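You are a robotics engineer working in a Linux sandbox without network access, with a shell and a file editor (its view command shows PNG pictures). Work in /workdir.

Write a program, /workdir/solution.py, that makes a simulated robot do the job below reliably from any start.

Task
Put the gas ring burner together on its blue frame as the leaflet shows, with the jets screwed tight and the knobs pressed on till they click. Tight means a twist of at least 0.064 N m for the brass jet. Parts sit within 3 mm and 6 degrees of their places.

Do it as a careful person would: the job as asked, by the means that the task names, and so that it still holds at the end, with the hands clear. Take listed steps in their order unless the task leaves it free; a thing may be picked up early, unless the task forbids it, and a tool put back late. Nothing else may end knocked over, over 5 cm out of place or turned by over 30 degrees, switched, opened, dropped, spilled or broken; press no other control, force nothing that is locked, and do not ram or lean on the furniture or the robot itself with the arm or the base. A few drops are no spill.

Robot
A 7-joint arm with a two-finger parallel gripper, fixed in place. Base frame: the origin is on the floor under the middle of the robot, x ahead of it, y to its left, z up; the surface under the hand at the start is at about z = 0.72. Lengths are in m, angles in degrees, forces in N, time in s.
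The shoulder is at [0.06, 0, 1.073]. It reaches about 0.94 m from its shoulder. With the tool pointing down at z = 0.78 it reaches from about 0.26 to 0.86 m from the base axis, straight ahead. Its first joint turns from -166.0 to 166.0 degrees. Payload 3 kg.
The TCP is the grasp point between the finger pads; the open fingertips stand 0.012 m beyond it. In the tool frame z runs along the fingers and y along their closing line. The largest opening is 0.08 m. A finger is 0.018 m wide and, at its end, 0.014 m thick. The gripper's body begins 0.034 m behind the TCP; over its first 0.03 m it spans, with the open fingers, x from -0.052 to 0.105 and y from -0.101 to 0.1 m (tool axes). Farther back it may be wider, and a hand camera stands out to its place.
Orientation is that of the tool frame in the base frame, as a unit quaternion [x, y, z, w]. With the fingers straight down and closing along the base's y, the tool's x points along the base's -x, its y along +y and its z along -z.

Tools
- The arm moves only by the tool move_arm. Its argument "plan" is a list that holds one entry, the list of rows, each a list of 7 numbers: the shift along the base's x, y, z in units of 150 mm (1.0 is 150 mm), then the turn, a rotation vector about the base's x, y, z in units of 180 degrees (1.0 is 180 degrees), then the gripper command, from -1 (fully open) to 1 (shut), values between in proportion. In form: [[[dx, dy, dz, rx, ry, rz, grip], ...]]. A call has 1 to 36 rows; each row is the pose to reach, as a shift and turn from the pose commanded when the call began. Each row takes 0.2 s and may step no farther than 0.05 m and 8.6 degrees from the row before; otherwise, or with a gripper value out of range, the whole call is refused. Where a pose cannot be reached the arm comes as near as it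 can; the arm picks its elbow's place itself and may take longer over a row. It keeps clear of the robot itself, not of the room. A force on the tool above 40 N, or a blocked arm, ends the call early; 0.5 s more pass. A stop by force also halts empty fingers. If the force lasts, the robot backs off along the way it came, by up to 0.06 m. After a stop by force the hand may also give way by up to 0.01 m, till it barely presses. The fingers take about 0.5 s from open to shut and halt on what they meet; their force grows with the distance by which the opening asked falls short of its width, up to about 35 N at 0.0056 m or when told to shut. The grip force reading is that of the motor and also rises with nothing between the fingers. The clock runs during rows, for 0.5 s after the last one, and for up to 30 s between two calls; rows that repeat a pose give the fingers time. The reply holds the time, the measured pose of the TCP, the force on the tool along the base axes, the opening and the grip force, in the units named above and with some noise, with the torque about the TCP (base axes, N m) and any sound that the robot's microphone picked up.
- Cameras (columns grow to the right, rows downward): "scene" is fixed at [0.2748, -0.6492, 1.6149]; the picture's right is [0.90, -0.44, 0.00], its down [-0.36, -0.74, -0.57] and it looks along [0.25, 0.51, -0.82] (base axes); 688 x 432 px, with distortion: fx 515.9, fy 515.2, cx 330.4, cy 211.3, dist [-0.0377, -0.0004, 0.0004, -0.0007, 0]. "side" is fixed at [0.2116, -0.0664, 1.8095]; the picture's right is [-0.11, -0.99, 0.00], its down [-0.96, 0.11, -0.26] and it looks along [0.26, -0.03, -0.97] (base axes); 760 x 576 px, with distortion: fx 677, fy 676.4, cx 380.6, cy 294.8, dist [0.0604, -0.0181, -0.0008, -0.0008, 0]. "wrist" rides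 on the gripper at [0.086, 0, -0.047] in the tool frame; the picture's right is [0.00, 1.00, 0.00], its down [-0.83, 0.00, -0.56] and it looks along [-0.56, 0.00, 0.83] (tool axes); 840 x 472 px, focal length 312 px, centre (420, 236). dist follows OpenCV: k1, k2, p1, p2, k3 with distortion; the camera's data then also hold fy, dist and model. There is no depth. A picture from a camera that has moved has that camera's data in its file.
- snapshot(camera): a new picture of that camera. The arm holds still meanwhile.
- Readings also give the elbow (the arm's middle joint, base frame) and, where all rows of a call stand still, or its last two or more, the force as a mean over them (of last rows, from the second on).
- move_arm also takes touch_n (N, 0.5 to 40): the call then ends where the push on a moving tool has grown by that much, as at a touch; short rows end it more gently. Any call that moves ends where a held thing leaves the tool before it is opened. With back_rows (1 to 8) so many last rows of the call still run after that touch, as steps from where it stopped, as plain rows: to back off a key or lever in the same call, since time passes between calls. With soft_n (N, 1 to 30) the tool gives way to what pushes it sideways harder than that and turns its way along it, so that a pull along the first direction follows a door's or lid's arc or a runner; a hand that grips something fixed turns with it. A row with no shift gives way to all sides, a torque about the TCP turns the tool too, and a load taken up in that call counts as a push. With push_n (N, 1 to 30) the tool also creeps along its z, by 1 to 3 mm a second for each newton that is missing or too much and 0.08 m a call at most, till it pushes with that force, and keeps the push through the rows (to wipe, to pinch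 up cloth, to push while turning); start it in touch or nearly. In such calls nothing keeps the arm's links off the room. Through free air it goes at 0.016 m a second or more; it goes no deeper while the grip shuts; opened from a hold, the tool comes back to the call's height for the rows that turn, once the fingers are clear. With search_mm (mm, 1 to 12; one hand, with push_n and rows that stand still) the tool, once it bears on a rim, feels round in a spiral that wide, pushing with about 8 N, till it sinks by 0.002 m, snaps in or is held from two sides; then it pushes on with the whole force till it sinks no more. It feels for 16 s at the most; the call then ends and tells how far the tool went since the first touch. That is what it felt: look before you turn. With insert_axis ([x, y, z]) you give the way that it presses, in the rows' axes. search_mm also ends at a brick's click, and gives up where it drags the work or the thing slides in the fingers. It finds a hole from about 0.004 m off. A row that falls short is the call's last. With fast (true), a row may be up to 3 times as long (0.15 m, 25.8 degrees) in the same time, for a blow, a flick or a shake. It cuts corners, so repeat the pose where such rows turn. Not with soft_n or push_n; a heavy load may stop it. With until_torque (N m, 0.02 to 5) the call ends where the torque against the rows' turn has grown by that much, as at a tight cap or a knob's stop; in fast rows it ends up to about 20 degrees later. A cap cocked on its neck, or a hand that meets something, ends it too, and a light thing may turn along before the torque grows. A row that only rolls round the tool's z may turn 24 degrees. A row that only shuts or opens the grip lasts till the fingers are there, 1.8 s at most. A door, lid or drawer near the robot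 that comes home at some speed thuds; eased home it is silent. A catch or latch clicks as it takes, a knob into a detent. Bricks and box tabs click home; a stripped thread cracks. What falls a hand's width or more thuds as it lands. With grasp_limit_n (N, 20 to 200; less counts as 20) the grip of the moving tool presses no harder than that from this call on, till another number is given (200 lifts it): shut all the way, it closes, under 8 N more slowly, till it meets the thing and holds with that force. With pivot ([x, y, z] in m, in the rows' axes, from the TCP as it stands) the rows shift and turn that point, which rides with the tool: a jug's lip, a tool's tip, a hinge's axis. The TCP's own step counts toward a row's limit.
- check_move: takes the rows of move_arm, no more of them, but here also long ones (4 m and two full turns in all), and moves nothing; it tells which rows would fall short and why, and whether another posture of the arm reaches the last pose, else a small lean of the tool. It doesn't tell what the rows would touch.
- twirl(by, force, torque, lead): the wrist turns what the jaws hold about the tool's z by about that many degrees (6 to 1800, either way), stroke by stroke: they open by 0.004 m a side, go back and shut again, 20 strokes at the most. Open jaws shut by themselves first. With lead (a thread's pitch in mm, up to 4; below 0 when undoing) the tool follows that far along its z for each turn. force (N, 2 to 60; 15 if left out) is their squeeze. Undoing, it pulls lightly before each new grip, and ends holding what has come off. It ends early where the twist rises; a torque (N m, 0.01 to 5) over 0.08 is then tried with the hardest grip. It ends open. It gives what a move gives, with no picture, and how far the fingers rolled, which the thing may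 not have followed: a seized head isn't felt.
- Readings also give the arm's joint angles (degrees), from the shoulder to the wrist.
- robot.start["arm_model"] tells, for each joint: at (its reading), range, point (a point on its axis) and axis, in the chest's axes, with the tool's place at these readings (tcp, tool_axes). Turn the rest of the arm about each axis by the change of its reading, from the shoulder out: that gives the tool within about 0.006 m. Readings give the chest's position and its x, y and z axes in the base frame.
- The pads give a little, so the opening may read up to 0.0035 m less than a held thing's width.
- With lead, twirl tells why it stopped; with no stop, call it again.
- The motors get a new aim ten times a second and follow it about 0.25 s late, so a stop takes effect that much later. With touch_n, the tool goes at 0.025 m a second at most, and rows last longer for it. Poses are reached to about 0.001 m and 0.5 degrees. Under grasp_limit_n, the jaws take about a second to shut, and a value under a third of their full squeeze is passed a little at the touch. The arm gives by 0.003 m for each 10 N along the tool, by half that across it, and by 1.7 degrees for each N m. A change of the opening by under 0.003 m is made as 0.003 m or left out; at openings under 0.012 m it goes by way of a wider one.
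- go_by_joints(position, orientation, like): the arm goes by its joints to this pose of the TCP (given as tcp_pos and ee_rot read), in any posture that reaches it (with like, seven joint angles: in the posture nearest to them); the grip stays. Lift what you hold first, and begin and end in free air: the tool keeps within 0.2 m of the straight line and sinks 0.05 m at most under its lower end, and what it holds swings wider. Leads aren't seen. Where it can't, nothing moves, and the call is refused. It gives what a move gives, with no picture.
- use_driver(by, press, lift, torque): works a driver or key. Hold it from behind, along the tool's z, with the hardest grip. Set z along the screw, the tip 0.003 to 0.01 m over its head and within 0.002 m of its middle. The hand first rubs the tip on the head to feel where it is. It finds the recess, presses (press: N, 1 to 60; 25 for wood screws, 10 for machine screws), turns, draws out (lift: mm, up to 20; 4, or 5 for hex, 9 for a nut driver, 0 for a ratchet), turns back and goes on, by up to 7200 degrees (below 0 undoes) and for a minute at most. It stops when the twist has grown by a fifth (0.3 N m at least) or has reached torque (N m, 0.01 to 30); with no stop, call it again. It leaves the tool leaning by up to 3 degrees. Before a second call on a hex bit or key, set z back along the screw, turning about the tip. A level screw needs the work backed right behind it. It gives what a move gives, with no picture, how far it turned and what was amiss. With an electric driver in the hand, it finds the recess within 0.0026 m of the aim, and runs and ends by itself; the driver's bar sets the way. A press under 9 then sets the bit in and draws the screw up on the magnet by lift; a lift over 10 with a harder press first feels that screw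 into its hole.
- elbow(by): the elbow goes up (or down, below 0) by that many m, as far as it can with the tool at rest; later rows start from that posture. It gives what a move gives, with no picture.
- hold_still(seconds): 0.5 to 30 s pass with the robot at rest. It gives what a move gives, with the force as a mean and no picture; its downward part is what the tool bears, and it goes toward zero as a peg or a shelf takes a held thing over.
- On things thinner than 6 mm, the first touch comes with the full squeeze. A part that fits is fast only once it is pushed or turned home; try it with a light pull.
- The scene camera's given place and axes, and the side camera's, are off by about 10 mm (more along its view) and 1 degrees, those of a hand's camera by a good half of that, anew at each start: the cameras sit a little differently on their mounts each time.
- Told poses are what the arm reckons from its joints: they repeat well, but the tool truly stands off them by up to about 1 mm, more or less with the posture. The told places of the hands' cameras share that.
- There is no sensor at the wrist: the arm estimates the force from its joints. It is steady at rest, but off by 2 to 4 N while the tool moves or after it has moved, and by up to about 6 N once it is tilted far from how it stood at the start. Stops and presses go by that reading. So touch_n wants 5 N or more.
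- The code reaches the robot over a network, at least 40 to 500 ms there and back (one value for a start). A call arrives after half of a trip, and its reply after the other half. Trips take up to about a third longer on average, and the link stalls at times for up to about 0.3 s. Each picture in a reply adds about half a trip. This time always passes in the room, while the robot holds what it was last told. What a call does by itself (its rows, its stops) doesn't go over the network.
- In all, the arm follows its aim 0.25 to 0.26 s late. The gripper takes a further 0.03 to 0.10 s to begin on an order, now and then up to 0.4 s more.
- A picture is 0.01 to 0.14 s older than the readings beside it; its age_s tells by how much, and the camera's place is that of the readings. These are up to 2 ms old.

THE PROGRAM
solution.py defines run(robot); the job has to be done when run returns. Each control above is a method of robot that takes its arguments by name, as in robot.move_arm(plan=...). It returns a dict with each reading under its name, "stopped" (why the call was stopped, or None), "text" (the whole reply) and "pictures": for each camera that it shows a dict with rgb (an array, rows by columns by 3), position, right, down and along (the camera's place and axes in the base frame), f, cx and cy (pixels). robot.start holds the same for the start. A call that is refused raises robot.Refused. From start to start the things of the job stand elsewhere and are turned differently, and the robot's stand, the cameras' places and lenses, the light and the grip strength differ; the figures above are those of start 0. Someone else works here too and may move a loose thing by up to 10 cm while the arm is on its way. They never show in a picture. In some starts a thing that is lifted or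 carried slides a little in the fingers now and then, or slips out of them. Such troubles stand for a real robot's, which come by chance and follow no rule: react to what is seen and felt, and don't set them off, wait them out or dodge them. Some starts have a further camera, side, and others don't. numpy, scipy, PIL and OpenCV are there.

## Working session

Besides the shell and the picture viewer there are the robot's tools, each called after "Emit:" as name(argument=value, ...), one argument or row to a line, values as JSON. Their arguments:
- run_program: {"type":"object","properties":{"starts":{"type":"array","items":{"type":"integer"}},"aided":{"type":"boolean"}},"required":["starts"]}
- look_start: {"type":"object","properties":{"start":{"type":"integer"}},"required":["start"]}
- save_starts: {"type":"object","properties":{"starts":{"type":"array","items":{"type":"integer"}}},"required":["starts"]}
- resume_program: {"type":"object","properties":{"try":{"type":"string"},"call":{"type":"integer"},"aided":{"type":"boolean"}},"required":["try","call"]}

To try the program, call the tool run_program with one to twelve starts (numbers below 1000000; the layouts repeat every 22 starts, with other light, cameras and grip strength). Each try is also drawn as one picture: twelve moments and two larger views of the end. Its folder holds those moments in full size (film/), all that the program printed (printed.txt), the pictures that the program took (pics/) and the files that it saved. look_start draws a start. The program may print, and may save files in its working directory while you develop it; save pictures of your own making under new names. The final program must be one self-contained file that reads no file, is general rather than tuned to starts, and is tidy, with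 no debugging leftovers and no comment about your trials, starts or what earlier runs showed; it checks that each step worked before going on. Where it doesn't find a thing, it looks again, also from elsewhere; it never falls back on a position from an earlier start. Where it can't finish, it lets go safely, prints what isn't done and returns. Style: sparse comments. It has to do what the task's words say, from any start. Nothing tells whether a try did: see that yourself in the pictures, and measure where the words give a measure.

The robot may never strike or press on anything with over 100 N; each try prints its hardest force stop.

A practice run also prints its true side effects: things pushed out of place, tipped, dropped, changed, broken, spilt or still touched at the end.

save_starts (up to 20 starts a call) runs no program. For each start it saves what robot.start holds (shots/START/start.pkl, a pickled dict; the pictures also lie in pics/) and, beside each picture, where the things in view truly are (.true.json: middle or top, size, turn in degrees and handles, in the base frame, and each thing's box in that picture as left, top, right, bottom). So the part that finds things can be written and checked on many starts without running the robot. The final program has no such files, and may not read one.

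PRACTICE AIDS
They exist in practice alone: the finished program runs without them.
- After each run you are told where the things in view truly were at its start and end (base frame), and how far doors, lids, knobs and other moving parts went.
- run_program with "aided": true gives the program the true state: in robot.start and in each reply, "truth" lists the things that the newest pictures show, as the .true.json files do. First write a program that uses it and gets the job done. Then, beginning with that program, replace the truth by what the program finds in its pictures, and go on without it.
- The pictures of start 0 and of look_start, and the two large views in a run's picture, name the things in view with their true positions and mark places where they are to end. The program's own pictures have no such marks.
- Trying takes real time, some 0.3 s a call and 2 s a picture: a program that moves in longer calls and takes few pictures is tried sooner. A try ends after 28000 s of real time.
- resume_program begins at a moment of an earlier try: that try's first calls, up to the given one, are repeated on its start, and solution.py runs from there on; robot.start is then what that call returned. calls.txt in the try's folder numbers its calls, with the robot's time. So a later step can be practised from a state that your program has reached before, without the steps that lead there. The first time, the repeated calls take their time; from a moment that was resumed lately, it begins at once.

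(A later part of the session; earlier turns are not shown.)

View /workdir/v/m.png

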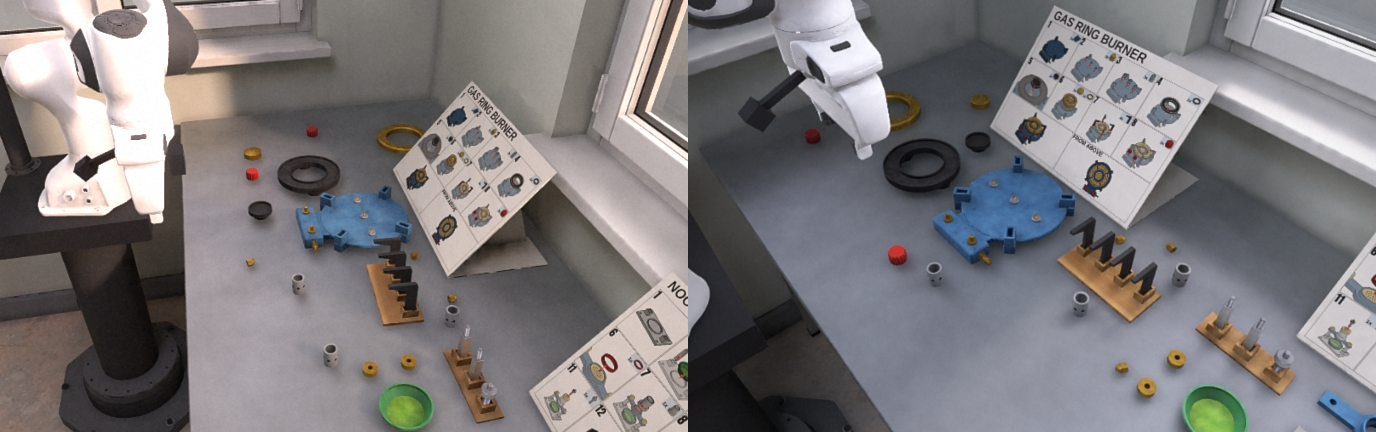

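```bash
cd /workdir && ls && wc -l src/*.py && cat mk.sh && cat p1.py
```

```text
cu.py
d1.py
d2.py
dev.py
e1.py
e2.py
e3.py
ed.py
f1.py
f2.py
f3.py
f4.py
fl.py
frames.pkl
g1.py
g2.py
h1.py
hu.py
inj.py
l1.py
l2.py
ld.py
lf.py
lib0.py
m1.py
m2.py
m3.py
m4.py
m5.py
m6.py
m7.py
m8.py
mk.sh
mont.py
p1.py
p2.py
p3.py
p4.py
p4x.py
p5.py
p6.py
pics
res.py
rs.sh
runs
s1.py
shots
sm.sh
solution.py
spy.py
src
src_v1
src_v2
src_v3
st.py
st2.py
st3.py
start0
t1.py
t2.py
t3.py
t4.py
t5.py
t6.py
t7.py
t_meas.py
tort.py
tr.py
tri.py
v
x1.py
x2.py
x3.py
   104 src/a_geom.py
   132 src/b_arm.py
   195 src/c_fit.py
   201 src/d_shapes.py
   215 src/e_bench.py
    93 src/f2_maps.py
    77 src/f3_search.py
   145 src/f4_hunt.py
   222 src/f_eyes.py
   146 src/g_grasps.py
   104 src/h_survey.py
   186 src/i_handle.py
   294 src/j_job.py
  2114 total
cd /workdir && cat src/*.py spy.py $1 > solution.py && python -m pyflakes solution.py 2>/dev/null; python -c "import ast;ast.parse(open('/workdir/solution.py').read())"
# offline: plan the whole job on true layouts, with routes
from d1 import *
import ld
ld.DEBUG=False
def world(n):
    st=pickle.load(open(f'shots/{n}/start.pkl','rb'))
    class R: start=st
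    job=Job(R()); b=job.bench
    kinds={k.name:k for k in [*PARTS,RACK,FRAME,LEAFLET]}
    b.things=[Thing(kinds[k],Pose(p,R)) for k,p,R in pickle.load(open(f'v/world{n}.pkl','rb'))]; b.frame=b.things[0]; b.origin=b.frame.pose
    return job,b
def tilt(h): return round(np.degrees(np.arcsin(h.R[2,0])))
def go(job,goal,op,tag):
    b=job.bench; a=job.arm; r=''
    if not b.route(goal,op): r='!via-'+tag if b.route(goal,op,True) else '!NOWAY-'+tag
    a.pose=goal; q=b.posture(goal)
    if q is not None: a.joints=q
    if op: a.opening=op
    return r
def carry(job,t,p,rise):
    b=job.bench; g=p[0]; h=t.pose*g.hand
    stands = [h.shifted(way * far) for far in (0.07, 0.1, 0.14) for way in (-h.R[:, 2], UP)]
    stands = [s for s in stands if b.room(s, g.gap) > 0.005 and b.posture(s) is not None]
    r=go(job,stands[0],g.gap,'stand') if stands else '!nostand'
    r+=go(job,h.withdrawn(.025),g.gap,'down')
    job.arm.pose=h.raised(.03); job.arm.opening=g.width; b.held,b.in_hand=t,g.hand.inv()
    r+=go(job,(p[1]*g.hand).raised(rise),None,'carry'); b.held=None
    job.arm.pose=(p[1]*g.hand).raised(.06); job.arm.opening=g.width+.01
    return r
def dry(n):
    job,b=world(n); out=[]; t0=time.time()
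    while job.open_seats():
        seats=[s for s in job.open_seats() if s.kind is job.open_seats()[0].kind]; kind=seats[0].kind
        for k in range(10):
            things = sorted(b.loose(kind), key=lambda t: (t.pose.lean > 10, norm(t.middle - b.chain.shoulder)))
            if not things: out.append('unseen'); b.things.append(Thing(kind,b.frame.pose*seats[0].pose)); b.things[-1].seat=seats[0]; break
            ps=[x for x in ((s,t,job.mounting_plan(t,s)) for s in seats for t in things) if x[2]]; C=Counter(y for x in ps for y in x[:2]); seat,t,p=min(ps,key=lambda x:C[x[0]]+C[x[1]]) if ps else (None,None,None)
            if p:
                r=carry(job,t,p,seat.entry+.012)
                out.append('%s%s%s'%(kind.name.split()[-1][:2],'(%d)'%tilt(t.pose*p[0].hand) if tilt(t.pose*p[0].hand) else '',r)); t.pose,t.seat=p[1],seat
                if kind is JET:
                    try: h,a=job.stroke(t); out[-1]+='/%d'%a+go(job,h.raised(.025),.024,'stroke')
                    except Trouble: out[-1]+='/NOSTROKE'
                break
            try: t=job.next_to_move(things)
            except Trouble: out.append('STUCK '+kind.name+str(b.frame.pose.inv()(things[0].pose.p))); b.things.append(things[0]); things[0].seat=seats[0]; things[0].pose=b.frame.pose*seats[0].pose; break
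            p=job.moving_plan(t); h=t.pose*p[0].hand
            out.append('%s%s%s%d>%d%s'%('' if t.kind is kind else t.kind.name.split()[-1][:2].upper()+':','up' if p[1].lean<35<t.pose.lean else 'mv','*' if p[0].cost>=1 and p[0].gap-p[0].width<.009 else '',tilt(h),tilt(p[1]*p[0].hand),'[%.0f]'%(b.access(h,p[0].gap)/MM) if b.access(h,p[0].gap)<.004 else '')+carry(job,t,p,.02))
            t.pose=at_rest(t.kind,p[1],b.top)
        else: out.append('LOOP'); break
    print(n,'%.0fs'%(time.time()-t0),' '.join(out),flush=True)
if __name__=='__main__':
    for n in sys.argv[1:]: dry(int(n))
```

```bash
cd /workdir && cat src/a_geom.py src/b_arm.py
```

```text
"""Assembles the gas ring burner on its blue frame, in the order of the leaflet."""
import contextlib
import itertools
from collections import Counter

import cv2
import numpy as np
from scipy.ndimage import median_filter
from scipy.spatial.transform import Rotation

DEBUG = True
MM = 1e-3
TABLE = 0.72
UP = np.array([0.0, 0.0, 1.0])
DOWN = np.diag([-1.0, 1.0, -1.0])


class Trouble(Exception):
    """A step did not work out; it may be tried again."""


def rot(vec):
    return cv2.Rodrigues(np.radians(np.asarray(vec, float)))[0]


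def rotvec(R):
    return Rotation.from_matrix(R).as_rotvec(degrees=True)


def rx(a):
    return rot([a, 0, 0])


def ry(a):
    return rot([0, a, 0])


def rz(a):
    return rot([0, 0, a])


def wrap(a, period=360.0):
    return (a + period / 2) % period - period / 2


def heading(v):
    return float(np.degrees(np.arctan2(v[1], v[0])))


def norm(v):
    return float(np.linalg.norm(v))


def tool(yaw, tilt=0.0):
    """Tool axes for a camera that faces `yaw`; a positive tilt lifts the camera's side."""
    return rz(yaw) @ DOWN @ ry(tilt)


class Pose:
    def __init__(self, p=(0, 0, 0), R=None):
        self.p = np.array(p, float)
        self.R = np.eye(3) if R is None else np.array(R, float)

    def __call__(self, pts):
        return np.asarray(pts, float) @ self.R.T + self.p

    def __mul__(self, other):
        return Pose(self(other.p), self.R @ other.R)

    def inv(self):
        return Pose(-self.R.T @ self.p, self.R.T)

    def shifted(self, d):
        return Pose(self.p + d, self.R)

    def raised(self, h):
        return self.shifted(h * UP)

    def withdrawn(self, h):
        """Raised, but square to the fingers' closing line."""
        return self.shifted(h * (UP - self.R[2, 1] * self.R[:, 1]))

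    @property
    def yaw(self):
        return heading(self.R[:, 0])

    @property
    def lean(self):
        return float(np.degrees(np.arccos(np.clip(self.R[2, 2], -1, 1))))


def stand(x, top):
    return Pose([x[0], x[1], top], rz(x[2]))


def lathe(*profile, at=(0, 0), n=32):
    """Corners of a convex turned shape from (radius, height) pairs in mm."""
    a = np.arange(n) * 2 * np.pi / n
    rings = [np.c_[at[0] + r * np.cos(a), at[1] + r * np.sin(a), np.full(n, z)] for r, z in profile]
    return np.vstack(rings) * MM


def block(xs, ys, zs):
    return np.array(list(itertools.product(xs, ys, zs)), float) * MM


# ---------------------------------------------------------------- the arm

class Chain:
    """The arm's kinematics, with the elbow kept upright."""

    def __init__(self, start):
        model = start["arm_model"]
        chest = Pose(start["chest position"], np.array(start["chest axes"]).T)
        self.at, self.range = np.array(model["at"]), np.array(model["range"])
        self.points, self.axes = chest(model["point"]), np.array(model["axis"]) @ chest.R.T
        self.tcp = chest * Pose(model["tcp"], np.array(model["tool_axes"]).T)
        self.shoulder = self.points[0]

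    def forward(self, q):
        R, p, points, axes = np.eye(3), np.zeros(3), [], []
        for point, axis, turn in zip(self.points, self.axes, q - self.at):
            points.append(R @ point + p)
            axes.append(R @ axis)
            R = R @ rot(axis * turn)
            p = points[-1] - R @ point
        return Pose(p, R) * self.tcp, np.array(points), np.array(axes)

    def roll(self, pose):
        """About what the last joint reads at a tool pose."""
        middle = self.range[6].mean()
        return middle + wrap(heading(pose.p - self.shoulder) + 90 - heading(pose.R[:, 1]) - middle)

    def solve(self, pose, near=None):
        """Joint angles for a tool pose, well within their ranges and with the forearm not twisted far; or None."""
        roll, (low, high) = self.roll(pose), (self.range + [5, -5]).T
        q = np.array([heading(pose.p - self.shoulder), 20, 0, 110, 0, 50, roll] if near is None else near, float)
        free = [0, 1, 3, 4, 5, 6]
        for _ in range(25 if low[6] - 15 < roll < high[6] + 15 else 0):
            at, points, axes = self.forward(q)
            miss = np.r_[pose.p - at.p, 0.3 * cv2.Rodrigues(pose.R @ at.R.T)[0].ravel()]
            if norm(miss) < 3e-4:
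                q[6] = roll + wrap(q[6] - roll)
                return q if np.all(q > low) and np.all(q < high) and q[3] > 36 else None
            J = np.c_[np.cross(axes, at.p - points), 0.3 * axes].T[:, free]
            step = np.degrees(np.linalg.solve(J.T @ J + 1e-4 * np.eye(6), J.T @ miss))
            q[free] += step * min(1, 30 / np.abs(step).max())
            if abs(q[4]) > 110:
                q[4:] = wrap(q[4] + 180), -q[5], q[6] + 180
        return None

    def balls(self, q):
        """Middles and radii of balls that cover the elbow, the forearm and the wrist."""
        at, points, _ = self.forward(q)
        flange = at([0, 0, -0.15])
        forearm = np.linspace(points[3], points[4], 6)
        return np.vstack([forearm, points[6] + 0.09 * (points[6] - at.p) / norm(points[6] - at.p), flange]), \
            np.r_[np.full(6, 0.085), 0.07, 0.05]


class Arm:
    """Moves the tool. Rows always count from the measured pose, so errors do not add up."""

    def __init__(self, robot):
        self.robot, self.chain, self.clicks = robot, Chain(robot.start), 0
        self.take(robot.start)
        self.grip = 1 - self.opening / 0.04

    def take(self, reply):
        self.reply, self.stopped = reply, reply["stopped"]
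        self.pose = Pose(reply["tcp_pos"], Rotation.from_quat(reply["ee_rot"]).as_matrix())
        self.joints = np.array(reply["joint angles"], float)
        self.opening, self.force = reply["opening"], np.array(reply["ft_force"], float)
        self.clicks += any(line.startswith("heard") and "snap" in line for line in reply["text"].splitlines())
        return not self.stopped

    def rows(self, moves, **options):
        """Runs (shift, turn) rows; True if nothing stopped them."""
        grip = float(np.clip(self.grip, -1, 1))
        plan = [[*map(float, np.divide(shift, 0.15)), *map(float, np.divide(turn, 180)), grip] for shift, turn in moves]
        return self.take(self.robot.move_arm(plan=[plan], **options))

    def follow(self, path, settle=2, **options):
        path = list(path) + [path[-1]] * settle
        origin = self.pose
        while path:
            moves = []
            while path and len(moves) < 36 and (len(moves) < 2 or norm(moves[-1][1]) < 150):
                pose = path.pop(0)
                moves.append((pose.p - origin.p, rotvec(pose.R @ origin.R.T)))
            if not self.rows(moves, **options):
                return False
            origin = pose
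        return True

    def line(self, goal, step=0.03, **options):
        return self.follow(between(self.pose, goal, step), **options)

    def shift(self, d, step=0.03, **options):
        return self.line(self.pose.shifted(d), step, **options)

    def jaws(self, opening, **options):
        self.grip = 1 - opening / 0.04
        return self.rows([(np.zeros(3), np.zeros(3))], **options)

    def rest(self, seconds=0.5):
        self.take(self.robot.hold_still(seconds=seconds))


def between(a, b, step=0.03, turn=6.5):
    """Evenly spaced poses on the straight way from a to b, without a."""
    vec = rotvec(b.R @ a.R.T)
    n = int(max(norm(b.p - a.p) / step, norm(vec) / turn)) + 1
    return [Pose(a.p + (b.p - a.p) * t, rot(vec * t) @ a.R) for t in np.arange(1, n + 1) / n]


def leaning(R):
    """The shortest turn from straight down to the tool's direction."""
    axis = np.cross(R[:, 2], UP)
    return axis * np.degrees(np.arctan2(norm(axis), -R[2, 2])) / max(norm(axis), 1e-9)


def swing(a, b, chain, step=0.03, turn=6.0):
    """Poses from a to b on an arc round the shoulder. The lean changes apart from the spin, which keeps the wrist from winding up."""
    axis = chain.shoulder
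    ra, rb = norm((a.p - axis)[:2]), norm((b.p - axis)[:2])
    start = heading(a.p - axis)
    sweep = wrap(heading(b.p - axis) - start)
    lean_a, lean_b = leaning(a.R), rz(-sweep) @ leaning(b.R)
    plumb_a, plumb_b = (rot(-leaning(p.R)) @ p.R for p in (a, b))
    spin = sweep + chain.roll(a) - chain.roll(b)
    spin += wrap(heading(plumb_b[:, 1]) - heading(plumb_a[:, 1]) - spin)
    way = np.hypot(np.radians(sweep) * max(ra, rb), np.hypot(rb - ra, b.p[2] - a.p[2]))
    n = int(max(way / step, (abs(spin) + norm(lean_b - lean_a) + abs(sweep) / 2) / turn)) + 1
    return [Pose([*(axis + rz(start + sweep * t)[:, 0] * (ra + (rb - ra) * t))[:2], a.p[2] + (b.p[2] - a.p[2]) * t],
                 rot(rz(sweep * t) @ (lean_a + (lean_b - lean_a) * t)) @ rz(spin * t) @ plumb_a) for t in np.arange(1, n + 1) / n]
```

```bash
cd /workdir && cat src/d_shapes.py src/e_bench.py
```

```text
# ---------------------------------------------------------------- shapes, in mm

class Solid:
    """A box to keep clear of; `radius` swells it sideways and `bore` is the radius of an upright hole."""

    def __init__(self, xs, ys, zs, radius=0, bore=0, pose=Pose()):
        spans = np.array([xs, ys, zs], float) * MM
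        self.pose, self.half = pose * Pose(spans.mean(axis=1)), np.ptp(spans, axis=1) / 2
        self.radius, self.bore = radius * MM, bore * MM
        self.reach = norm(self.half) + self.radius

    def distance(self, pts):
        q = self.pose.R.T @ (pts - self.pose.p).T
        x, y, z = np.abs(q) - self.half[:, None]
        side = np.sqrt(np.maximum(x, 0) ** 2 + np.maximum(y, 0) ** 2) + np.minimum(np.maximum(x, y), 0) - self.radius
        if self.bore:
            side = np.maximum(side, self.bore - np.sqrt(q[0] ** 2 + q[1] ** 2))
        return np.sqrt(np.maximum(side, 0) ** 2 + np.maximum(z, 0) ** 2) + np.minimum(np.maximum(side, z), 0)


def drum(radius, zs, at=(0, 0), bore=0):
    return Solid([at[0]] * 2, [at[1]] * 2, zs, radius, bore)


def skin(xs, ys, zs, spacing):
    """Points on the faces of a box."""
    pts = block(*[np.linspace(a, b, int(abs(b - a) / spacing) + 2) for a, b in (xs, ys, zs)])
    return pts[np.any(np.isclose(pts, pts.min(axis=0)) | np.isclose(pts, pts.max(axis=0)), axis=1)]


def slab(corners, half):
    return np.array([[x, y, z] for x, z in corners for y in (-half, half)]) * MM


CAMERA = Pose([0.0857, 0, -0.0479], Rotation.from_matrix([[0, -0.827, -0.5622], [1, 0, 0], [0, -0.5622, 0.827]]).as_matrix())
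PALM = np.vstack([skin((-22, 22), (-102, 102), (-34, -50), 11), skin((-32, 32), (-104, 104), (-58, -110), 16),
                  skin((30, 75), (-8, 8), (-58, -90), 14), skin((-52, -30), (-30, 30), (-44, -100), 14),
                  CAMERA(skin((-15, 15), (-15, 15), (-24, 0), 10)), block([105], [-15, 0, 15], [-58, -70])])
FINGER = np.vstack([skin((-9, 9), (0, 14), (-6, 12), 6), skin((-9.5, 9.5), (3, 19), (-18, -12), 7),
                    skin((-10.5, 10.5), (3, 26), (-32, -25), 8)])


def finger_points(opening):
    one = FINGER + [0, opening / 2, 0]
    return np.vstack([one, one * [1, -1, 1]])


def finger_covers(opening):
    h = opening / MM / 2
    return [cover for s in (-1, 1) for cover in (block([-9, 9.5], [s * h, s * (h + 15)], [-8, 12]),
                                                 block([-12, 12], [s * (h + 5), s * (h + 28)], [-45, -8]))]


def pad_outline(opening):
    h = opening / MM / 2
    side = slab([(8.83, 9.14), (9.09, -6.33)], h + 9.35)
    rear = slab([(-7.65, -6.33), (9.09, -6.33)], h + 7.96)
    seams = [block([-14, 14], [1 - h, h - 1], [-10, 16]), block([8.8], [-60, 60], [-5.4, -5.6])]
    return Outline([side, rear], "dark", hidden_by=seams)


class Kind:
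    """What a thing looks like and what room it takes. Its origin is the middle of its foot."""

    def __init__(self, name, outlines, solids, hulls=None, mounted=None, fallen=None):
        self.name, self.solids = name, solids
        self.outlines, self.mounted, self.fallen = outlines, mounted or outlines, fallen or outlines
        self.hulls = outlines[0].solids if hulls is None else hulls
        self.points = np.vstack(self.hulls)
        self.height = self.points[:, 2].max()
        self.radius = np.hypot(*self.points[:, :2].T).max()

    def looks(self, pose):
        return self.outlines if pose.lean < 10 else self.fallen


def hoop(inner, outer, zs, n=16):
    """A ring as convex pieces."""
    piece = np.vstack([block([inner, outer], [0], zs) @ rz(a).T for a in (0, 180 / n, 360 / n)])
    return [piece @ rz(360 * k / n).T for k in range(n)]


STUDS = [(0, 0), (0, -63), (0, 63)]
STEMS = [(-129, -36), (-129, 36)]
SOCKETS = [Pose(R=rz(a)) * Pose([0.1, 0, 0]) for a in (45, -45, 135, -135)]
BOSSES = [lathe((16.8, 0), (16.8, 9), at=(0, y)) for y in (-63, 63)]

JET = Kind("jet", [Outline([lathe((7.8, 0), (7.8, 10), n=6), lathe((6.2, 9), (6.2, 12.5), (3, 17.1), n=16)], "brass")],
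           [drum(7.8, (0, 10)), drum(6, (10, 14)), drum(3.5, (14, 17))])
SLEEVE = Kind("air sleeve", [Outline([lathe((12.6, 36.4))], "any"), Outline([lathe((9, 35.6))], "dark"),
                             Outline([lathe((12.4, 0), (12.4, 34))], "any", weight=0.5, hidden_by=[lathe((12.5, 35))])],
              [drum(12.5, (0, 36))], [lathe((12.5, 0), (12.5, 36))], fallen=[Outline([lathe((12.5, 0), (12.5, 36))], "any")])
RING = Kind("outer ring", [Outline([lathe((80.1, 9), (80.1, 24), n=64)] + BOSSES, "dark"),
                           Outline([lathe((46, 9), n=64), lathe((46, 24), n=64)], "light", overlap=True, hidden_by=BOSSES)],
            [drum(80, (0, 18), bore=46), drum(80, (18, 24), bore=77), drum(50, (18, 24), bore=46)], hoop(46, 80, (9, 24)) + BOSSES)
HEAD = Kind("inner head", [Outline([lathe((28.1, 14.2), (28.1, 24)), lathe((16.1, 0), (16.1, 14.2))], "dark")],
            [drum(28, (14, 24)), drum(16, (0, 14))], mounted=[Outline([lathe((28.1, 14.2), (28.1, 24))], "any")])
SMALL_CROWN = Kind("small crown", [Outline([lathe((23.8, 0), (24, 14.8), (20.6, 16.7))], "warm")], [drum(24, (0, 17))],
                   mounted=[Outline([lathe((24, 13), (24, 14.8), (20.6, 16.7))], "warm")])
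LARGE_CROWN = Kind("large crown", [Outline([lathe((76.6, 0), (76.7, 13), (71.8, 17), n=64)], "warm"),
                                   Outline([lathe((51.2, 0), n=64), lathe((51.1, 13.4), n=64), lathe((54, 17), n=64)], "cool",
                                           overlap=True)],
                   [drum(76.5, (0, 17), bore=51)], hoop(51, 76.5, (0, 17)), [Outline([lathe((76.7, 13), (71.8, 17), n=64)], "warm")])


def support_outlines(low):
    return [Outline([slab([(-10, low), (10, low), (-10, 80), (10, 76), (6, 80)], 3.85),
                     slab([(-46, 80), (-46, 74.5), (-10, 64.7), (-10, 80)], 3.85)], "dark")]


SUPPORT = Kind("pan support", support_outlines(0), [Solid((-10, 10), (-4, 4), (0, 80)), Solid((-46, -10), (-4, 4), (65, 80))],
               mounted=support_outlines(20))
KNOB = Kind("knob", [Outline([lathe((15.3, 0), (15.8, 18.6), (13.8, 22))], "red")], [drum(16, (0, 22))])

SOCKET_WALLS = [socket(block([-15.4, 15.4], [-9.4, 9.4], [2, 43])) for socket in SOCKETS]
FRAME = Kind("frame",
             [Outline([lathe((101.7, 18), (101.7, 20.5), n=64), block([-149.3, -109], [-59.3, 59.3], [3, 27.6]),
                       block([-110, -80], [-44.8, 44.8], [18, 20])] + SOCKET_WALLS, "cool", weight=0.1)]
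             + [Outline([lathe((8.6, 22), (8.6, 26.5), (7.6, 28), at=at), lathe((2.8, 28), (2.8, 35), (2.1, 36), at=at, n=16)],
                        "warm") for at in STUDS]
             + [Outline([lathe((9, 30.8), (9, 34.1), at=at), lathe((3.5, 34), (3.5, 45), (2.8, 46), at=at, n=16)], "brass")
                for at in STEMS]
             + [Outline([socket(block([-10.35, 10.35], [-4.35, 4.35], [41.9]))], "dark") for socket in SOCKETS],
             [drum(102, (0, 22)), Solid((-150, -100), (-60, 60), (0, 32)), Solid((-136, -122), (-92, -60), (0, 24))]
             + [drum(3.5, (0, 46), at) for at in STEMS] + [drum(3, (0, 36), at) for at in STUDS]
             + [Solid((-15.5, 15.5), (-9.5, 9.5), (0, 43), pose=socket) for socket in SOCKETS],
             [lathe((102, 0), (102, 22)), block([-150, -109], [-60, 60], [0, 32]), block([-110, -80], [-45, 45], [0, 20]),
              block([-136, -122], [-93, -60], [8, 24])] + SOCKET_WALLS + [lathe((5, 32), (5, 47), at=at, n=8) for at in STEMS])

SLOTS = [Pose([0, y * MM, 0.008]) for y in (65.5, 21.8, -21.8, -65.5)]
RACK = Kind("rack", [Outline([block([-54.5, 23.8], [-84, 84], [0, 7.7])]
                             + [slot(block([-15.3, 15.3], [-9.5, 9.5], [0, 17.5])) for slot in SLOTS], "warm",
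                             hidden_by=[slot(h) for slot in SLOTS for h in SUPPORT.hulls])],
            [Solid((-55, 24), (-85, 85), (0, 8))] + [Solid((-16, 16), (-10, 10), (0, 19), pose=slot) for slot in SLOTS])
LEAFLET = Kind("leaflet", [Outline([slab([(0, 5), (185, 242.5)], 210.5)], "light")],
               [Solid((0, 200), (-213, 213), (0, 305), pose=Pose([-0.004, 0, 0], ry(38)))])

# The bench, in the axes of the frame as it is found: where the job's parts may lie, and what is to be left alone.
WORKTOP = (-410, 380), (-400, 608)
FIXTURES = [Solid((-900, 900), (606, 900), (-100, 1200)), Solid((378, 900), (-1500, 900), (-100, 1200)),
            Solid((-900, 60), (560, 610), (170, 215)), Solid((-900, 60), (590, 610), (170, 1200)),
            Solid((39, 87), (-560, -389), (0, 28)), Solid((48, 78), (-560, -402), (0, 105)),
            drum(13, (0, 13), (-100, -415)), drum(13, (0, 13), (-29, -415)), drum(44, (0, 28), (-63, -498)),
            Solid((-130, 400), (-1500, -548), (0, 60)), Solid((150, 400), (-1500, -540), (0, 250))]
STRANGERS = [lathe((14, 0), (14, 14), at=(x, -415), n=12) for x in (-100, -29)] + \
    [block([37, 89], [-560, -387], [0, 30]), lathe((45, 0), (45, 29), at=(-63, -498), n=16)]


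class Seat:
    """Where a part belongs, in the frame's axes; it starts to go in `entry` mm higher."""

    def __init__(self, kind, pose, height, entry, turns=range(0, 360, 15)):
        self.kind, self.pose, self.entry, self.turns = kind, pose.raised(height * MM), entry * MM, turns


SEATS = ([Seat(JET, Pose([x * MM, y * MM, 0]), 28, 8) for x, y in STUDS]
         + [Seat(SLEEVE, Pose([x * MM, y * MM, 0]), 22, 23) for x, y in STUDS]
         + [Seat(RING, Pose(), 49, 9, (0, 180)), Seat(HEAD, Pose(), 49, 9),
            Seat(SMALL_CROWN, Pose(), 67, 6), Seat(LARGE_CROWN, Pose(), 67, 6)]
         + [Seat(SUPPORT, socket, 23, 20, (0,)) for socket in SOCKETS]
         + [Seat(KNOB, Pose([x * MM, y * MM, 0]), 34, 12.3) for x, y in STEMS])
PARTS = Counter(seat.kind for seat in SEATS)
BY_SIZE = RING, LARGE_CROWN, RACK, SUPPORT, HEAD, SMALL_CROWN, KNOB, SLEEVE, JET
LYING = np.array([[0, 0, 1], [1, 0, 0], [0, 1, 0]], float)


def lying(kind, at, along, side=0):
    """A part on its side with its middle over a point and its top toward `along`."""
    R = rz(along) @ LYING @ rz(side)
    return Pose(at - R[:, 2] * kind.height / 2 - (kind.points @ R[2]).min() * UP, R)


def rests(kind, at):
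    """The poses in which a part may be found with its middle over a point."""
    if kind is JET:
        return [lying(kind, at, a) for a in range(0, 360, 45)] + [Pose(at, rz(a)) for a in (0, 20, 40)]
    return [Pose(at)]


def end_for_end(kind, pose):
    return pose * Pose([0, 0, kind.height], rx(180))


def levelled(kind, pose, top):
    """The nearest pose in which a part stands or lies flat; on the worktop if it is about that low."""
    middle = pose([0, 0, kind.height / 2])
    low = pose(kind.points)[:, 2].min()
    flat = at_rest(kind, pose, top)
    return flat.raised(middle[2] - flat([0, 0, kind.height / 2])[2]) if low > top + 0.004 else flat


def at_rest(kind, pose, top):
    """The pose in which a part comes to rest when it is let go on a level top."""
    at = np.r_[pose([0, 0, kind.height / 2])[:2], top]
    if pose.lean < 35:
        return Pose([*pose.p[:2], top], rz(pose.yaw))
    if pose.lean > 145:
        return end_for_end(kind, Pose(at, rz(pose.yaw)))
    return lying(kind, at, heading(pose.R[:, 2]), 180 * (kind is SUPPORT and pose.R[2, 1] < 0))


# ---------------------------------------------------------------- what stands where, and ways round it

class Thing:
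    def __init__(self, kind, pose):
        self.kind, self.pose = kind, pose
        self.seat, self.done, self.tumbled = None, False, False

    def hulls(self):
        return [self.pose(h) for h in self.kind.hulls]

    @property
    def middle(self):
        return self.pose([0, 0, self.kind.height / 2])

    @property
    def foot(self):
        return np.r_[self.middle[:2], self.pose(self.kind.points)[:, 2].min()]


class Grasp:
    """The tool's pose in a part's axes, the part's width there and the opening to come with."""

    def __init__(self, hand, width, gap, cost):
        self.hand, self.width, self.gap, self.cost = hand, width * MM, gap * MM, cost


class Bench:
    def __init__(self, arm):
        self.arm, self.chain = arm, arm.chain
        self.frame = self.origin = None
        self.things = []
        self.held = self.in_hand = None

    @property
    def top(self):
        return self.origin.p[2]

    @property
    def floor(self):
        """How low the hand may travel; it keeps high while a part is not accounted for."""
        return self.top + (0.13 if self.missing() else 0.04)

    def all(self, kind):
        return [t for t in self.things if t.kind is kind]

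    def loose(self, kind=None):
        return [t for t in self.things if t.kind in PARTS and t.seat is None and t is not self.held and kind in (None, t.kind)]

    def mounted(self):
        return [t for t in self.things if t.seat]

    def lacks(self, kind):
        return max(0, PARTS.get(kind, 1) - len(self.all(kind)))

    def missing(self):
        return [kind for kind in PARTS if self.lacks(kind)]

    def move_frame(self, pose):
        before, self.frame.pose = self.frame.pose, stand([*pose.p[:2], pose.yaw], self.top)
        for thing in self.mounted():
            thing.pose = self.frame.pose * before.inv() * thing.pose

    def distance(self, pts, skip=(), most=0.03):
        """How far each point is from the nearest thing other than the worktop."""
        middle = pts.mean(axis=0)
        reach = np.linalg.norm(pts - middle, axis=1).max() + most
        groups = [(t.pose, t.kind.solids) for t in self.things if t is not self.held and t not in skip]
        nearest = np.full(len(pts), most)
        for pose, solids in groups + [(self.origin, FIXTURES)]:
            centre = (middle - pose.p) @ pose.R
            near = [s for s in solids if norm(centre - s.pose.p) < reach + s.reach]
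            if near:
                own = (pts - pose.p) @ pose.R
                for solid in near:
                    nearest = np.minimum(nearest, solid.distance(own))
        return nearest

    def room(self, hand, opening, skip=(), load=False):
        """The hand's least clearance; the palm, and a carried part, count as 3 mm larger."""
        fingers = hand(finger_points(opening))
        if fingers[:, 2].min() < self.top + 0.8 * MM:
            return -1.0
        bulk = hand(np.vstack([PALM, self.in_hand(self.held.kind.points)]) if load else PALM)
        d = self.distance(np.vstack([fingers, bulk]), skip)
        return min(d[:len(fingers)].min(), d[len(fingers):].min() - 3 * MM, bulk[:, 2].min() - self.top - 3 * MM)

    def posture(self, hand, near=None):
        """Joint angles for a pose, if the arm reaches it with its links clear."""
        q = self.chain.solve(hand, near)
        if q is None or self.origin is None:
            return q
        middles, radii = self.chain.balls(q)
        own = self.origin.inv()(middles)
        gaps = [s.distance(own) for s in FIXTURES] + [own[:, 2]]
        gaps += [t.kind.solids[0].distance(t.pose.inv()(middles)) for t in self.all(LEAFLET)]
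        return q if np.all(np.min(gaps, axis=0) > radii) else None

    def access(self, hand, opening, skip=(), rise=0.09):
        """The least clearance on the way straight down to a pose; below zero if there is no way."""
        least = 1.0
        for h in np.linspace(0, rise, 4):
            least = min(least, self.room(hand.withdrawn(h), opening, skip))
            if least < 1 * MM:
                return -1.0
        q = self.posture(hand)
        if q is None or self.posture(hand.raised(rise), q) is None:
            return -1.0
        return least

    def twist(self, hand):
        """What it costs that the wrist is turned away from the arm's own direction."""
        return abs(wrap(heading(hand.R[:, 1]) - 110 - heading(hand.p - self.chain.shoulder))) / 120

    def plan(self, thing, grasps, goals):
        """The cheapest grasp that can take a part and leave it at one of goals(grasp), and that goal; or None."""
        best, least, rooms = None, np.inf, {}
        for grasp in sorted(grasps, key=lambda g: g.cost + self.twist(thing.pose * g.hand)):
            hand = thing.pose * grasp.hand
            cost = grasp.cost + self.twist(hand)
            if cost > least - 0.3:
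                break
            room = self.access(hand, grasp.gap)
            if room < 0:
                continue
            cost += 0.5 * max(0, 5 - room / MM)
            for extra, goal in goals(grasp):
                if cost + extra >= least:
                    break
                there = goal * grasp.hand
                key = tuple(np.round(np.r_[there.p / MM, 50 * there.R.ravel()]) + 0.0)
                if key not in rooms:
                    rooms[key] = self.access(there, grasp.width + 3 * MM, [thing])
                room = rooms[key]
                total = cost + extra + 0.3 * max(0, 3 - room / MM)
                if room > 0 and total < least:
                    best, least = (grasp, goal, total), total
        return best

    def free_spots(self, thing, most=8):
        """Places on the worktop with room round them and within easy reach, the handiest first."""
        size, frame = thing.kind.radius, self.origin
        spots = frame(block(np.arange(WORKTOP[0][0] + 60 + size / MM, 80, 20), np.arange(-350, 520, 20), [0]))
        free = self.distance(spots + 0.01 * UP, [thing], 0.2) - size
        headroom = self.distance(spots + 0.04 * UP, [thing], 0.2)
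        out = np.linalg.norm((spots - self.chain.shoulder)[:, :2], axis=1)
        way = np.linalg.norm(spots - thing.middle, axis=1) + np.linalg.norm(spots - frame.p, axis=1)
        cost = way + 8 * np.maximum(0, 0.08 - free) + 6 * np.maximum(0, 0.14 - headroom) + 8 * np.maximum(0, abs(out - 0.52) - 0.08)
        if thing.kind is SUPPORT:
            cost += 20 * np.maximum(0, 0.14 - free) + 20 * np.maximum(0, 0.25 - np.linalg.norm(spots - frame.p, axis=1))
        found = []
        for k in np.argsort(cost):
            if len(found) < most and free[k] > 0.025 and 0.38 < out[k] < 0.72 and all(norm(spots[k] - s) > 0.035 for s in found):
                found.append(spots[k])
        return found

    def bears(self, thing):
        """Whether another loose part rests on this one."""
        return any(t.foot[2] > thing.foot[2] + 0.01 and solid.distance(thing.pose.inv()(t.pose(t.kind.points))).min() < 3 * MM
                   for t in self.loose() for solid in thing.kind.solids)

    def blockers(self, thing, grasps):
        """The fewest loose parts that would have to go for one of the grasps to have room."""
        near = [t for t in self.loose() if t is not thing and norm(t.middle - thing.middle) < 0.15 + t.kind.radius
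                and not self.bears(t)]
        best, least = [], np.inf
        for grasp in grasps:
            hand = thing.pose * grasp.hand
            room = self.access(hand, grasp.gap, near)
            if room > 2 * MM:
                those = [t for t in near if self.access(hand, grasp.gap, [o for o in near if o is not t]) < 0]
                cost = sum(2 if t.kind is SUPPORT else 1 for t in those) - min(room, 0.005) / 0.01
                if those and cost < least:
                    best, least = those, cost
        return best

    def leg(self, start, goal, openings):
        """Up, across and down from `start` to `goal`, as low as is safe."""
        def room(pose):
            return min(self.room(pose, o, load=bool(self.held)) for o in openings)

        if self.posture(goal) is None:
            return None
        for level in self.floor + np.array([0, 0.03, 0.06, 0.09, 0.12, 0.16, 0.21, 0.27, 0.34]):
            a, b = (pose.raised(max(0.0, level - pose.p[2])) for pose in (start, goal))
            across = swing(a, b, self.chain)
            wanted = min(0.015, room(a) - MM, room(b) - MM)
            if wanted < 0.008 and norm(a.p - b.p) + abs(self.chain.roll(a) - self.chain.roll(b)) * MM > 0.03:
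                continue
            if all(room(p) >= wanted for p in swing(a, b, self.chain, 0.015)) and all(self.posture(p) is not None for p in across[1:-1]):
                up = between(start, a) if a.p[2] > start.p[2] else []
                return up + across + (between(b, goal) if b.p[2] > goal.p[2] else [])
        return None

    def stopovers(self, start, goal):
        """Poses in easy reach, by way of which the hand may get from one awkward pose to another."""
        shoulder = self.chain.shoulder
        for height, out, (here, turned) in itertools.product((0.16, 0.25), (0.55, 0.45), itertools.product((start, goal), repeat=2)):
            bearing = heading(here.p - shoulder)
            place = np.r_[(shoulder + out * rz(bearing)[:, 0])[:2], self.top + height]
            yaw = heading(turned.R[:, 1]) - 90 - heading(turned.p - shoulder)
            yield Pose(place, tool(bearing + yaw))
            yield Pose(place, rz(bearing - heading(turned.p - shoulder)) @ turned.R)

    def route(self, goal, opening=None, roundabout=False):
        start = self.arm.pose
        openings = {self.arm.opening} if opening is None else {self.arm.opening, opening}
        path = self.leg(start, goal, openings)
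        for stopover in self.stopovers(start, goal) if roundabout and not path else ():
            first = self.leg(start, stopover, openings)
            second = first and self.leg(stopover, goal, openings)
            if second:
                return first + second
        return path
```

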